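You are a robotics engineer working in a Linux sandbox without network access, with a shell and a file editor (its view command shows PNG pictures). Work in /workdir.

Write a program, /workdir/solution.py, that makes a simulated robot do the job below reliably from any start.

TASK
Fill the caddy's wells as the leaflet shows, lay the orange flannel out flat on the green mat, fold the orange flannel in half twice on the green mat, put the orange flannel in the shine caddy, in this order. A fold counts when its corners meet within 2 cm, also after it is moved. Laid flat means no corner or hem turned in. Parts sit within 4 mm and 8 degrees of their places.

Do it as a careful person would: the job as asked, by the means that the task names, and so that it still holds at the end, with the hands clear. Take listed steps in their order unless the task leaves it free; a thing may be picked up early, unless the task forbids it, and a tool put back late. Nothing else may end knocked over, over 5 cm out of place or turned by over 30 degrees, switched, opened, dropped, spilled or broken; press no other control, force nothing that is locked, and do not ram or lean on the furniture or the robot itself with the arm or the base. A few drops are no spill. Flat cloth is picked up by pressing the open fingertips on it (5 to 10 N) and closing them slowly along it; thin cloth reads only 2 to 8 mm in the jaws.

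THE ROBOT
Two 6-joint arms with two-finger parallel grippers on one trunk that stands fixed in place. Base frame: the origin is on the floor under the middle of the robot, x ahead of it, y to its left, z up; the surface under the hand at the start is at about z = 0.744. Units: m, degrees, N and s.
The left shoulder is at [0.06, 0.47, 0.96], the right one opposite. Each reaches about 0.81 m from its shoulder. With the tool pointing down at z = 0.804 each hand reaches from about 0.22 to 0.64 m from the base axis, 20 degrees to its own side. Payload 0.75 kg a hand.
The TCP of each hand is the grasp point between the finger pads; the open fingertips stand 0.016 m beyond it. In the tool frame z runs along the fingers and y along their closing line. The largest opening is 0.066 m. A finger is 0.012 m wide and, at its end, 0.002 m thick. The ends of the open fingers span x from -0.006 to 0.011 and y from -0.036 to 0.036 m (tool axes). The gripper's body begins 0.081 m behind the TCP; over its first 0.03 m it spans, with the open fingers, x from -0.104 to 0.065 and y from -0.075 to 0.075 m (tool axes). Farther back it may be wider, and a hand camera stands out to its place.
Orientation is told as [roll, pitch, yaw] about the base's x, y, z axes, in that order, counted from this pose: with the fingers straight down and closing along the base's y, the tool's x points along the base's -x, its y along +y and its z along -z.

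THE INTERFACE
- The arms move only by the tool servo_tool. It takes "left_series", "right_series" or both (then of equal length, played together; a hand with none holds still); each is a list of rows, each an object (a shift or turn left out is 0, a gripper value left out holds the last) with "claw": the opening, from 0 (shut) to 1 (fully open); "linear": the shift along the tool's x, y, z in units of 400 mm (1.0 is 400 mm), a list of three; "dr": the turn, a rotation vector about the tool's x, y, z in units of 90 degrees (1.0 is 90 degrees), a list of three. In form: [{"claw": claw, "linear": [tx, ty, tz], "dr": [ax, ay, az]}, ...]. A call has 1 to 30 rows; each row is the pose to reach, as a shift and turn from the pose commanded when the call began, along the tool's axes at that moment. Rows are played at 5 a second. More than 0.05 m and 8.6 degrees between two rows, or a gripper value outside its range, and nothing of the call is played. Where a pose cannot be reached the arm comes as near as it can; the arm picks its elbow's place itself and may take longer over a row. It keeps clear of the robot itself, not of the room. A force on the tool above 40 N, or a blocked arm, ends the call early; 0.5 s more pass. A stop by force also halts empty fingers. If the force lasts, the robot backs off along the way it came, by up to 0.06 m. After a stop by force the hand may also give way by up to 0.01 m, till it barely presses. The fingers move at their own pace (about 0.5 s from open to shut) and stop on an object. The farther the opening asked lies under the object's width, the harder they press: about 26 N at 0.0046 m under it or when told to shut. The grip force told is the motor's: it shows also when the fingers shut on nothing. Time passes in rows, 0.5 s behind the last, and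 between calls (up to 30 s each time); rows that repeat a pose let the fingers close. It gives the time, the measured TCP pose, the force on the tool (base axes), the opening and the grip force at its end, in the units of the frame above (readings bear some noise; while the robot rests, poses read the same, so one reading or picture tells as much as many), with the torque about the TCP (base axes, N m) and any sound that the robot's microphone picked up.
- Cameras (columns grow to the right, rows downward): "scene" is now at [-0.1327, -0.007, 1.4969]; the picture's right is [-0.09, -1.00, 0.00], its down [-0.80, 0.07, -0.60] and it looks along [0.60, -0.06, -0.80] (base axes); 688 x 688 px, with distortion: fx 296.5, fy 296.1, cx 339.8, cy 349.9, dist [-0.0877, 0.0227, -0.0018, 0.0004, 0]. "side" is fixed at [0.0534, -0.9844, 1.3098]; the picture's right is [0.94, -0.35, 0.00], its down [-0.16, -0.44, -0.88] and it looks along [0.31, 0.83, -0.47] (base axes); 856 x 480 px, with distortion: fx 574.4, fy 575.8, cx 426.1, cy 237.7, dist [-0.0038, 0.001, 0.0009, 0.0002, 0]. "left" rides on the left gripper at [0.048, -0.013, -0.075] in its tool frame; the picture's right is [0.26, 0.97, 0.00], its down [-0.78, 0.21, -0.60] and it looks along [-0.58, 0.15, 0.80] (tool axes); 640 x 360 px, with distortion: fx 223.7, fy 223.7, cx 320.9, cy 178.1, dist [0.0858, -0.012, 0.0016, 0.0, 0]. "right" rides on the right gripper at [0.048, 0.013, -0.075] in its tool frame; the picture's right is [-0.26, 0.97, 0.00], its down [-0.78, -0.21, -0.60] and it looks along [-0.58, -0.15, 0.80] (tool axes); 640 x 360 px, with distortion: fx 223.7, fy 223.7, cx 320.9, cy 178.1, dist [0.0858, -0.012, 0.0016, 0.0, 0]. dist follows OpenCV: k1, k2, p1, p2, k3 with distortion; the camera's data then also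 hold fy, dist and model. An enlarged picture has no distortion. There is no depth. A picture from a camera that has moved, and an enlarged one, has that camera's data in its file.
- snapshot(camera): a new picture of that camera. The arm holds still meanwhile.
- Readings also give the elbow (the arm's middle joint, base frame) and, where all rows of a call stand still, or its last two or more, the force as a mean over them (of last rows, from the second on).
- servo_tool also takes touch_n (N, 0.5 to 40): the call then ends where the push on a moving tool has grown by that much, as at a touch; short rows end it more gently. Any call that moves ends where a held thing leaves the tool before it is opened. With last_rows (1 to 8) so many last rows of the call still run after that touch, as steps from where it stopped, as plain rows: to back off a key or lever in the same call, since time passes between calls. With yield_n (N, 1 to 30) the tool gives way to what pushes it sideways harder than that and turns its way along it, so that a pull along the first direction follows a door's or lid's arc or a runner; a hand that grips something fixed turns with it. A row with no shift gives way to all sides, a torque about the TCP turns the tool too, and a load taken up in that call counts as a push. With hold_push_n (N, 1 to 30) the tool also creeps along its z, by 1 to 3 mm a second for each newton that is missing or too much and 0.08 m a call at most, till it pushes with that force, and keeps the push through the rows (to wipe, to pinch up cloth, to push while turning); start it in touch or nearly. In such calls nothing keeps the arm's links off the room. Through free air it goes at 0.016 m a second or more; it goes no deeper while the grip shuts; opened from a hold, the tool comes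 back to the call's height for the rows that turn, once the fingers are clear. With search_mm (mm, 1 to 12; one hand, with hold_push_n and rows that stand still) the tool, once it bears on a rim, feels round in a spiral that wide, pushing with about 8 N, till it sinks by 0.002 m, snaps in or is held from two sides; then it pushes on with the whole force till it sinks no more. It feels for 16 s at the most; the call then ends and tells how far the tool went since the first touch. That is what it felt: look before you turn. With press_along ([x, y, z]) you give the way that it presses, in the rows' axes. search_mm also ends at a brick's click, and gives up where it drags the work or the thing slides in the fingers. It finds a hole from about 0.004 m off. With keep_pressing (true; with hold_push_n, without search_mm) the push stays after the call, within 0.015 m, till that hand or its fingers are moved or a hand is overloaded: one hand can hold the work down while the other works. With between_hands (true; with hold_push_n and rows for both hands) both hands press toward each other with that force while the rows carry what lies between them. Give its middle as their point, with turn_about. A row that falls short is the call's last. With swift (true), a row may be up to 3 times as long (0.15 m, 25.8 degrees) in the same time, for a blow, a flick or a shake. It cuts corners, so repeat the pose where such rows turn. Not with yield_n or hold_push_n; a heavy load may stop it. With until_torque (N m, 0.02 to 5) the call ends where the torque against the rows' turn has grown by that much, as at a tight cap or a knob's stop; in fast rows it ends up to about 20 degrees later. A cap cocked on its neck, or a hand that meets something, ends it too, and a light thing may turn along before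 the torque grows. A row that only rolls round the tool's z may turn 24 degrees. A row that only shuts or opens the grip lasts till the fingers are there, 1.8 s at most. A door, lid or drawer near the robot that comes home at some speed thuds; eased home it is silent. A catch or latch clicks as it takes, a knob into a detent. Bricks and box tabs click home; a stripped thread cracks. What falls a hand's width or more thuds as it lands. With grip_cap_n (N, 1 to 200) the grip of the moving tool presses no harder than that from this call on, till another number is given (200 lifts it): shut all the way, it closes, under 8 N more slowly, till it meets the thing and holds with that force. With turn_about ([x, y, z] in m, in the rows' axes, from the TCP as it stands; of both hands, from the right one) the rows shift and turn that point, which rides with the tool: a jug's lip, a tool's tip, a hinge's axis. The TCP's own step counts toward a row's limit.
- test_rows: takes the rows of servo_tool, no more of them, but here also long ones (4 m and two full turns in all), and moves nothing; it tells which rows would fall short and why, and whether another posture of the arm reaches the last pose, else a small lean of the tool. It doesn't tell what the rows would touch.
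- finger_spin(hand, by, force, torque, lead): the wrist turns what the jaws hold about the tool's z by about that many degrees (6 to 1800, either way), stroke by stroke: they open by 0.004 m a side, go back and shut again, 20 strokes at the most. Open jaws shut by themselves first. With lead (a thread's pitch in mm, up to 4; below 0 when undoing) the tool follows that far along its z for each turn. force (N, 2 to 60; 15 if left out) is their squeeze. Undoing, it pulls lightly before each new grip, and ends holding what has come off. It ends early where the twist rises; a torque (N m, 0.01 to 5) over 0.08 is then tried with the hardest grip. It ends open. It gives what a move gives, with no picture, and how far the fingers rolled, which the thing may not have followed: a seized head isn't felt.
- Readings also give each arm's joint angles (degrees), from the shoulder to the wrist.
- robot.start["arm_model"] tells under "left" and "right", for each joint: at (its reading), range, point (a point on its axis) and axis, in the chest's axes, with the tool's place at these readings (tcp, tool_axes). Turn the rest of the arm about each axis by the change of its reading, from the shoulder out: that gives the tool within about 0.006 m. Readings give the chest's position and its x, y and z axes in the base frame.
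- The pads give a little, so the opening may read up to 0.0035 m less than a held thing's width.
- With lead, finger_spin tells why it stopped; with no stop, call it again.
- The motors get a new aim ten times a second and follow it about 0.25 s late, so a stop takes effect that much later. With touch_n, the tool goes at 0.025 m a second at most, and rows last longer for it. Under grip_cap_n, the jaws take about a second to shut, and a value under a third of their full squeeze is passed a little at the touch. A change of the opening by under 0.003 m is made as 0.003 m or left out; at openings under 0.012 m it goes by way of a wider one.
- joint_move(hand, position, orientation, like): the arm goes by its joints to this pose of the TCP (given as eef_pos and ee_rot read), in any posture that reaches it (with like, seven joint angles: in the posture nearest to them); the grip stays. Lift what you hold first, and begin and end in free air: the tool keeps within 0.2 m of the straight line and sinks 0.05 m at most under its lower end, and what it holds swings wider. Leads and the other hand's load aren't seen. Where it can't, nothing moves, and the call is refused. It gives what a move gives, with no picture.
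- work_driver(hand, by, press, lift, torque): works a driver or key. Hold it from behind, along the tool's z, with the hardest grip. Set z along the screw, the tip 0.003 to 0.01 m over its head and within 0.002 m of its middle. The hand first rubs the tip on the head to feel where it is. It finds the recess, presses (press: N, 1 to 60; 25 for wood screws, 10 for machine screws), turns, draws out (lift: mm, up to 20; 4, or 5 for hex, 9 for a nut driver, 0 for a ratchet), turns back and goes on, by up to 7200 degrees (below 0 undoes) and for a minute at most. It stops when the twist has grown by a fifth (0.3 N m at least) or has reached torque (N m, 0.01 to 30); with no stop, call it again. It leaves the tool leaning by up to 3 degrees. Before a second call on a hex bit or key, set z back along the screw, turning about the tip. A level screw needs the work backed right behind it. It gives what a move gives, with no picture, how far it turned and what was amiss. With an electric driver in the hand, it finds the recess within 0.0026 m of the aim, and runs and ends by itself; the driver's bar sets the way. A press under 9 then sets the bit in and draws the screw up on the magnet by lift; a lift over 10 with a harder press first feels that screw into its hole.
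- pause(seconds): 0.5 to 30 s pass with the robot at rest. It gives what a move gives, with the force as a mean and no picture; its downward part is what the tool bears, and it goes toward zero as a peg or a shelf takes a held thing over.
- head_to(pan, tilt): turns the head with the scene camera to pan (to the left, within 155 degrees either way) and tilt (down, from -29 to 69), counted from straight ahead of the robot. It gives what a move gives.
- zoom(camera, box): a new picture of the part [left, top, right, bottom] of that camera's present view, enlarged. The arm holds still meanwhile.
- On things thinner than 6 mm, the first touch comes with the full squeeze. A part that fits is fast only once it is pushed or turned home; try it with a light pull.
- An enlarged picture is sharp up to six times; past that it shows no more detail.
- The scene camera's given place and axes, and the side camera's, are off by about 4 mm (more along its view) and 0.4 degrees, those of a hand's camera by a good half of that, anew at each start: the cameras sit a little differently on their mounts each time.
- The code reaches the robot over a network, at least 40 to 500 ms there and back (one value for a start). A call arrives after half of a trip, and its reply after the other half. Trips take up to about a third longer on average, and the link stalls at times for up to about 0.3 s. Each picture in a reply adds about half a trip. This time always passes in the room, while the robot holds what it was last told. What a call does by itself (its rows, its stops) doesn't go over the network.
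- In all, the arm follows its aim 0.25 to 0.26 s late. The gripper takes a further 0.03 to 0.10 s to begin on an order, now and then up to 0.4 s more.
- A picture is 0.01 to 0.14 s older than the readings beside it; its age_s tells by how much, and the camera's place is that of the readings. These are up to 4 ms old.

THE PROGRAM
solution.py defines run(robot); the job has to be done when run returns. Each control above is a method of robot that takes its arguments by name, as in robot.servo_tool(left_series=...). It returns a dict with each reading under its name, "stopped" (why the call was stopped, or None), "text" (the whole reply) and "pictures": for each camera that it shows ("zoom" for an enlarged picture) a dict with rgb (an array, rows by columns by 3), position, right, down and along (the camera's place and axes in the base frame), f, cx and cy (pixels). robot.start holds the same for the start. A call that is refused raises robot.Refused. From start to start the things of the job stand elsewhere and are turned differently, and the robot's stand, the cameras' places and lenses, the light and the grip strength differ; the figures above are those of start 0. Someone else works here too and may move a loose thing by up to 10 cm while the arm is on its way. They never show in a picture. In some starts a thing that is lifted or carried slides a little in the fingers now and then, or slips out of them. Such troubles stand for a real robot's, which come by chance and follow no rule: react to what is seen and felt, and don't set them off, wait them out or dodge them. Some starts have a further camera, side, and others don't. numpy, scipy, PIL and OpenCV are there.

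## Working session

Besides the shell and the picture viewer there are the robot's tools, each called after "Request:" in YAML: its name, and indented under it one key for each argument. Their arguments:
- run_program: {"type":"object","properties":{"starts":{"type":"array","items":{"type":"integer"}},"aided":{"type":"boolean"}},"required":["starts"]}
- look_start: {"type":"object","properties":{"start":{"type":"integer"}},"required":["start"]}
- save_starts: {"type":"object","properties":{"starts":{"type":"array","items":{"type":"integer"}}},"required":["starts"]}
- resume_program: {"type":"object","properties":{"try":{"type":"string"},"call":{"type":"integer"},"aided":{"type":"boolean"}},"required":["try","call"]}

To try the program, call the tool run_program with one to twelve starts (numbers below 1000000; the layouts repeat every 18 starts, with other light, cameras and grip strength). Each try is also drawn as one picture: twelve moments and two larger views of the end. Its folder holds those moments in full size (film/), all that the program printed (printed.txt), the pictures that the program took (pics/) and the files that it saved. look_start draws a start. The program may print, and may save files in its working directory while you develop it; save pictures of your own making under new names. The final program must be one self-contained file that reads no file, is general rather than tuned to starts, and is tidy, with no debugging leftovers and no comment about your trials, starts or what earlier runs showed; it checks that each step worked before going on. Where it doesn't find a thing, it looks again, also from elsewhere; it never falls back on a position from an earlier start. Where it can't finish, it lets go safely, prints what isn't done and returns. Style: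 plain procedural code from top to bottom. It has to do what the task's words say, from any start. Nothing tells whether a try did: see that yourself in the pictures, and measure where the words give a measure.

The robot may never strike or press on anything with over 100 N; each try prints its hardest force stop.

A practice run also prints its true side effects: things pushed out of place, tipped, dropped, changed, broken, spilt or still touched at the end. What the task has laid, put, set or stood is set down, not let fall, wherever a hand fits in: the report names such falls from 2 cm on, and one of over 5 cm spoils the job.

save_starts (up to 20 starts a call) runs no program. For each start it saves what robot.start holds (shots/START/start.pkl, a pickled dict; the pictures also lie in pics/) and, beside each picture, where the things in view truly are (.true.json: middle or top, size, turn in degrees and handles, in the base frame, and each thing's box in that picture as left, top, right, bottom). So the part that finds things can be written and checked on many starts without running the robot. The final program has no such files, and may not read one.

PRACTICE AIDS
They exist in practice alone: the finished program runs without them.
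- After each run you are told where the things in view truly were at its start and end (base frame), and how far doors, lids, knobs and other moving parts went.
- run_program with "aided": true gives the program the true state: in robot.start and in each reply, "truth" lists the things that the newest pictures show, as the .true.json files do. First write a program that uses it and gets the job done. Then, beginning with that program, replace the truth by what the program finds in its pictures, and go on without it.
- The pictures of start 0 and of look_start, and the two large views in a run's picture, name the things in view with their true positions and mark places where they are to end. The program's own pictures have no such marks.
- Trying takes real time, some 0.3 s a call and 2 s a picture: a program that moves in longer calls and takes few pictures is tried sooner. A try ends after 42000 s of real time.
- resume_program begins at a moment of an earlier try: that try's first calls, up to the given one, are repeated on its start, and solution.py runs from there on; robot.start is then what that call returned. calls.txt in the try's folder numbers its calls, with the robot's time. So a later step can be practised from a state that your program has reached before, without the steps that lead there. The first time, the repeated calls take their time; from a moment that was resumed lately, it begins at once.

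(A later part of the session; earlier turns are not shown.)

View /workdir/pics/m.png

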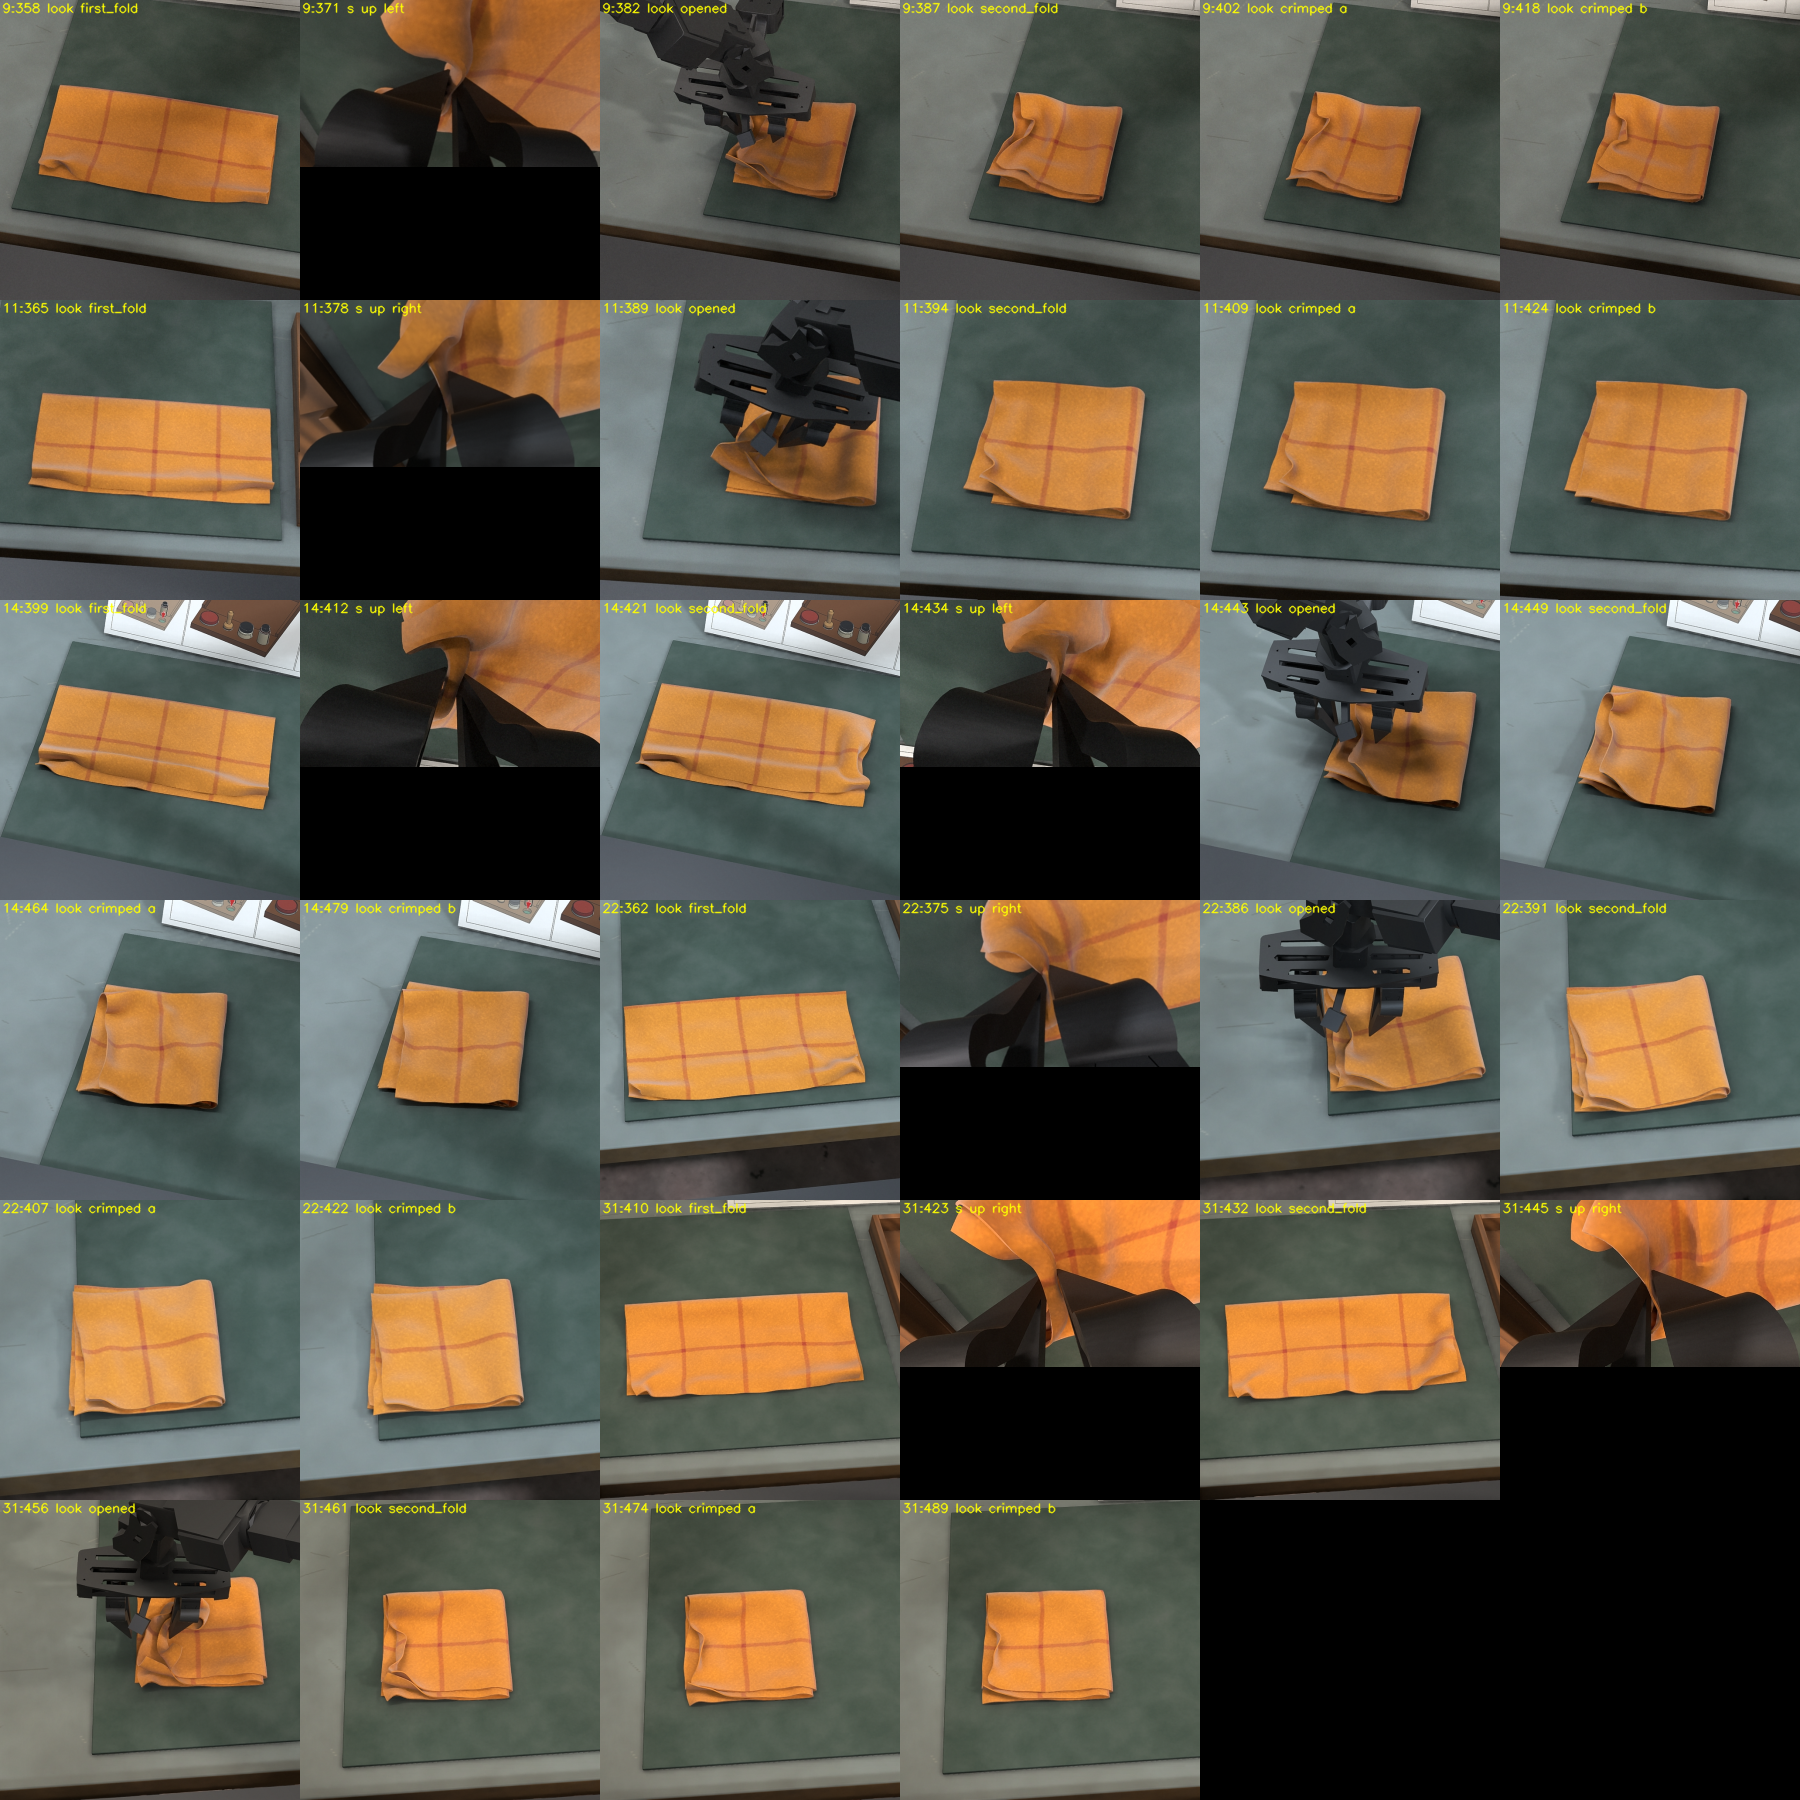

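```bash
cd /workdir; ls dev/*.py | tr '\n' ' '; wc -l dev/[1-9][0-9]_*.py; cat dev/60_fold.py
```

```text
dev/10_core.py dev/20_survey.py dev/25_hands.py dev/30_parts.py dev/35_flannel.py dev/40_cloth.py dev/45_hems.py dev/50_flatten.py dev/60_fold.py dev/70_stow.py dev/80_job.py dev/_cache.py dev/_dbl12.py dev/_flat12.py dev/_flat3.py dev/_laid12.py dev/_quart12.py dev/_slid12.py dev/_state.py dev/_v.py dev/base0.py dev/cache.py dev/calls.py dev/corners.py dev/crops.py dev/dbg.py dev/dry.py dev/e1.py dev/e10.py dev/e11.py dev/e12.py dev/e13.py dev/e14.py dev/e15.py dev/e16.py dev/e17.py dev/e18.py dev/e19.py dev/e2.py dev/e20.py dev/e21.py dev/e22.py dev/e23.py dev/e24.py dev/e25.py dev/e26.py dev/e27.py dev/e28.py dev/e29.py dev/e3.py dev/e30.py dev/e31.py dev/e32.py dev/e33.py dev/e34.py dev/e35.py dev/e4.py dev/e40.py dev/e41.py dev/e42.py dev/e43.py dev/e44.py dev/e45.py dev/e46.py dev/e47.py dev/e48.py dev/e49.py dev/e5.py dev/e50.py dev/e6.py dev/e7.py dev/e8.py dev/e9.py dev/ed.py dev/ex.py dev/load.py dev/mont.py dev/old_cloth.py dev/old_flannel.py dev/old_flatten.py dev/old_flatten2.py dev/old_flatten3.py dev/old_flatten4.py dev/old_flatten5.py dev/old_fold.py dev/old_fold10.py dev/old_fold11.py dev/old_fold12.py dev/old_fold13.py dev/old_fold2.py dev/old_fold3.py dev/old_fold4.py dev/old_fold5.py dev/old_fold6.py dev/old_fold7.py dev/old_fold8.py dev/old_fold9.py dev/old_hems.py dev/old_hems2.py dev/old_parts.py dev/old_parts2.py dev/old_parts3.py dev/old_stow.py dev/old_stow_e44.py dev/peeks.py dev/resume.py dev/seq.py dev/shape.py dev/sim.py dev/t1.py dev/t10.py dev/t11.py dev/t12.py dev/t13.py dev/t14.py dev/t15.py dev/t16.py dev/t17.py dev/t18.py dev/t19.py dev/t2.py dev/t20.py dev/t21.py dev/t22.py dev/t23.py dev/t24.py dev/t25.py dev/t26.py dev/t27.py dev/t28.py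 dev/t29.py dev/t3.py dev/t30.py dev/t31.py dev/t32.py dev/t33.py dev/t34.py dev/t4.py dev/t40.py dev/t41.py dev/t42.py dev/t43.py dev/t44.py dev/t45.py dev/t46.py dev/t5.py dev/t50.py dev/t51.py dev/t52.py dev/t53.py dev/t54.py dev/t55.py dev/t56.py dev/t57.py dev/t58.py dev/t59.py dev/t6.py dev/t60.py dev/t61.py dev/t62.py dev/t63.py dev/t64.py dev/t65.py dev/t66.py dev/t7.py dev/t70.py dev/t71.py dev/t72.py dev/t73.py dev/t74.py dev/t75.py dev/t76.py dev/t77.py dev/t8.py dev/t9.py dev/tips.py dev/util.py    459 dev/10_core.py
   368 dev/20_survey.py
   126 dev/25_hands.py
   502 dev/30_parts.py
   192 dev/35_flannel.py
   165 dev/40_cloth.py
   137 dev/45_hems.py
   151 dev/50_flatten.py
   126 dev/60_fold.py
    35 dev/70_stow.py
    35 dev/80_job.py
  2296 total


# ---------------------------------------------------------------- folding

def folding_hand():
    """The hand that reaches both ends of the doubled flannel best."""
    return "left" if state["mat"][1] > 0.04 else "right"


def fold_place():
    """The frame at the middle of the open edge of the doubled flannel: on the mat, toward the folding hand."""
    room = MAT_HALF - np.array([FLANNEL / 4 + 0.025, FLANNEL / 2 + 0.01, 0.0])
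    middle = np.clip(to_frame(state["mat"], [0.39, 0.09 * SIDE[folding_hand()], 0.0]), -room, room)
    return np.r_[from_frame(state["mat"], middle - [FLANNEL / 4, 0, 0])[:2], state["mat"][2]]


def first_fold(flannel):
    """Both hands take the near hem, lay the flannel down away from the robot and bring that hem back onto the other."""
    spots, place = near_spots(flannel), fold_place()
    poses, span = hem_grips(spots), line_of(spots["left"][0], spots["right"][0])[2]
    if poses is None:
        slide_flannel(flannel, work_place()) or open_out(flannel)
    elif lift_by_hem(poses, spots, span, place):
        free, track = land_hem(place, span, (0.0, 0.007, -0.005, 0.014))
        if free is None:
            lay_out(track, span)
            return
        carry_hem(free, [(0.1, 0.07), (0.065, 0.042), (0.038, 0.028), (0.018, 0.018)], span, 0.014)
        settle(HANDS, 0.001, 2)
        go(hem_hold(free, 0.018 - HEM_WIDTH / 2, 0.018, span), step=0.004, jaws=HEM_WIDTH)
        go(goals(HANDS), 0.045 * UP, step=0.02)


def is_doubled(flannel):
    """Whether the flannel lies folded once on the mat. The upper layer's stripe shows where its hem lies."""
    depths = stripe_depths(flannel, *flannel["box"][1:3])
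    log("DOUBLED", depths)
    return (flannel["gaps"].max() < 0.018 and np.abs(flannel["sides"][::2] - FLANNEL - 0.005).max() < 0.016
            and np.abs(flannel["sides"][1::2] - FLANNEL / 2 - 0.005).max() < 0.014
            and np.abs(depths - FIRST_STRIPE).max() < 0.018)


def covered(point):
    """The share of the mat round a point that the flannel covers, as the scene camera sees it."""
    view = scene_zoom(corners_of(np.r_[point[:2], 0.0], (0.06, 0.06), CLOTH_Z))
    VIEWS[-1][1]["tag"] = "look near"
    return np.mean(tints_at(view, level_grid(point - 0.012, point + 0.012, CELL, CLOTH_Z))[0] > 0.6)


def shortfall(target, along, way):
    """How far the carried layers would end short of the hem that runs along from a target, as their stripe tells."""
    low, high = target + 0.04 * along - 0.08 * way - 0.065, target + 0.04 * along - 0.08 * way + 0.065
    grid = level_grid(low, high, CELL, CLOTH_Z + 0.01)
    warmth, redness, _ = tints_at(scene_zoom(corners_of(np.r_[(low + high)[:2] / 2, 0.0], (0.1, 0.1), CLOTH_Z)), grid)
    VIEWS[-1][1]["tag"] = "look laid"; cloth("laid")
    if np.mean(warmth > 0.9) < 0.1:
        return 0.0
    start = target - 0.025 * way
    depth = stripe_depths({"grid": grid, "stripes": stripes_in(warmth, redness, warmth > 0.9)},
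                          start + 0.065 * along, start + 0.008 * along, 1)[0]
    log("STRIPE %.0f" % (1000 * depth + 25))
    return depth + 0.025 - FIRST_STRIPE


def second_fold(flannel):
    """One hand pinches both layers in the middle of the right hem and carries it onto the left one.

    The finger that stood outside the hem then sweeps the gathered flap over."""
    hand, (beside, target, corner, closed) = folding_hand(), flannel["box"]
    start, end = corner + 0.06 * unit(closed - corner), target + 0.057 * unit(beside - target)
    way, facing, flap, width = level(end - start), bearing(closed - corner), 0.044, 0.056
    pose = pressing(hand, start + (flap - width / 2) * way, facing, 0, 3.0 * way)
    if pose is None:
        raise Trouble("the flannel's hem is out of reach")

    def over(share, height, beyond=0.0, spread=0.0):
        point = at_height(start + flap * way + share * (end - start - 2 * flap * way) + beyond * way, MAT_Z + height)
        tilt = np.degrees(attitude(pose[1])[1] @ heading(facing)) * heading(facing)
        return carrying(hand, point + spread * carrying(hand, point + spread * way, facing, tilt)[1][:, 1], facing, tilt)

    approach({hand: pose})
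    if not pinch({hand: pose}, {hand: (width / 2 + 0.001) * way}, width, 10.0, 0.02 * UP + 0.01 * way):
        return
    move(hand, *over(0.24, 0.066), step=0.015)
    share = covered(corner + 0.03 * heading(facing) + 0.015 * way)
    log("THICK %.4f covered %.2f" % (thickness(hand), share)); cloth("lifted")
    if share > 0.3:  # the lower layer stayed behind
        follow({hand: [over(0.1, 0.035), over(0.0, 0.014, -0.012)]}, step=0.015)
        move(hand, *over(0.0, 0.014, -0.032), step=0.004, jaws=0.04)
    else:
        follow({hand: [over(0.47, 0.086), over(0.62, 0.082), over(0.8, 0.056), over(0.95, 0.03), over(1.0, 0.016)]}, step=0.015)
        settle([hand], 0.001, 2)
        more = np.clip(0.9 * shortfall(target, level(beside - target), way), -0.003, 0.03)
        move(hand, *over(1.0, 0.014, more), step=0.005)
        shortfall(target, level(beside - target), way)
        move(hand, *over(1.0, 0.014, more, 0.02), step=0.004, jaws=0.04)
        peek([hand], "opened")
        follow({hand: [over(1.0, 0.016, more + beyond, 0.02) for beyond in (0.025, 0.048)]}, step=0.007)
    go(goals([hand]), 0.065 * UP, step=0.02)


def is_quartered(flannel):
    return flannel["gaps"].max() < 0.018 and np.abs(flannel["sides"] - FLANNEL / 2 - 0.005).max() < 0.02


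def closed_corner(flannel):
    """The number of the corner where both folds meet. It lies far right, and to the right once it has been drawn."""
    return np.argmax(flannel["box"] @ heading(-1.17))


def top_corner(flannel):
    """Where the open corner of the top layer belongs, as its stripes tell, and the ways from it along both hems."""
    before, corner, after = (flannel["box"][(closed_corner(flannel) + k) % 4] for k in (1, 2, 3))
    ways = level(after - corner), level(before - corner)
    depths = np.median(stripe_depths(flannel, before, corner)), np.median(stripe_depths(flannel, corner, after))
    point = corner + (np.array(depths) - FIRST_STRIPE + 0.004) @ ways
    log("TOP", np.round(1000 * np.array(depths)), point)
    return point + 0.008 * at_height(state["lens"]["position"] - point, 0.0), ways


def press_corners(flannel):
    """Pats down the place where the four corners of the twice folded flannel meet, and looks at it again."""
    corner = flannel["box"][closed_corner(flannel) - 2]
    pat(corner + 0.018 * level(flannel["box"].mean(0) - corner))
    park(HANDS)
    return seen("look patted")[0]
```

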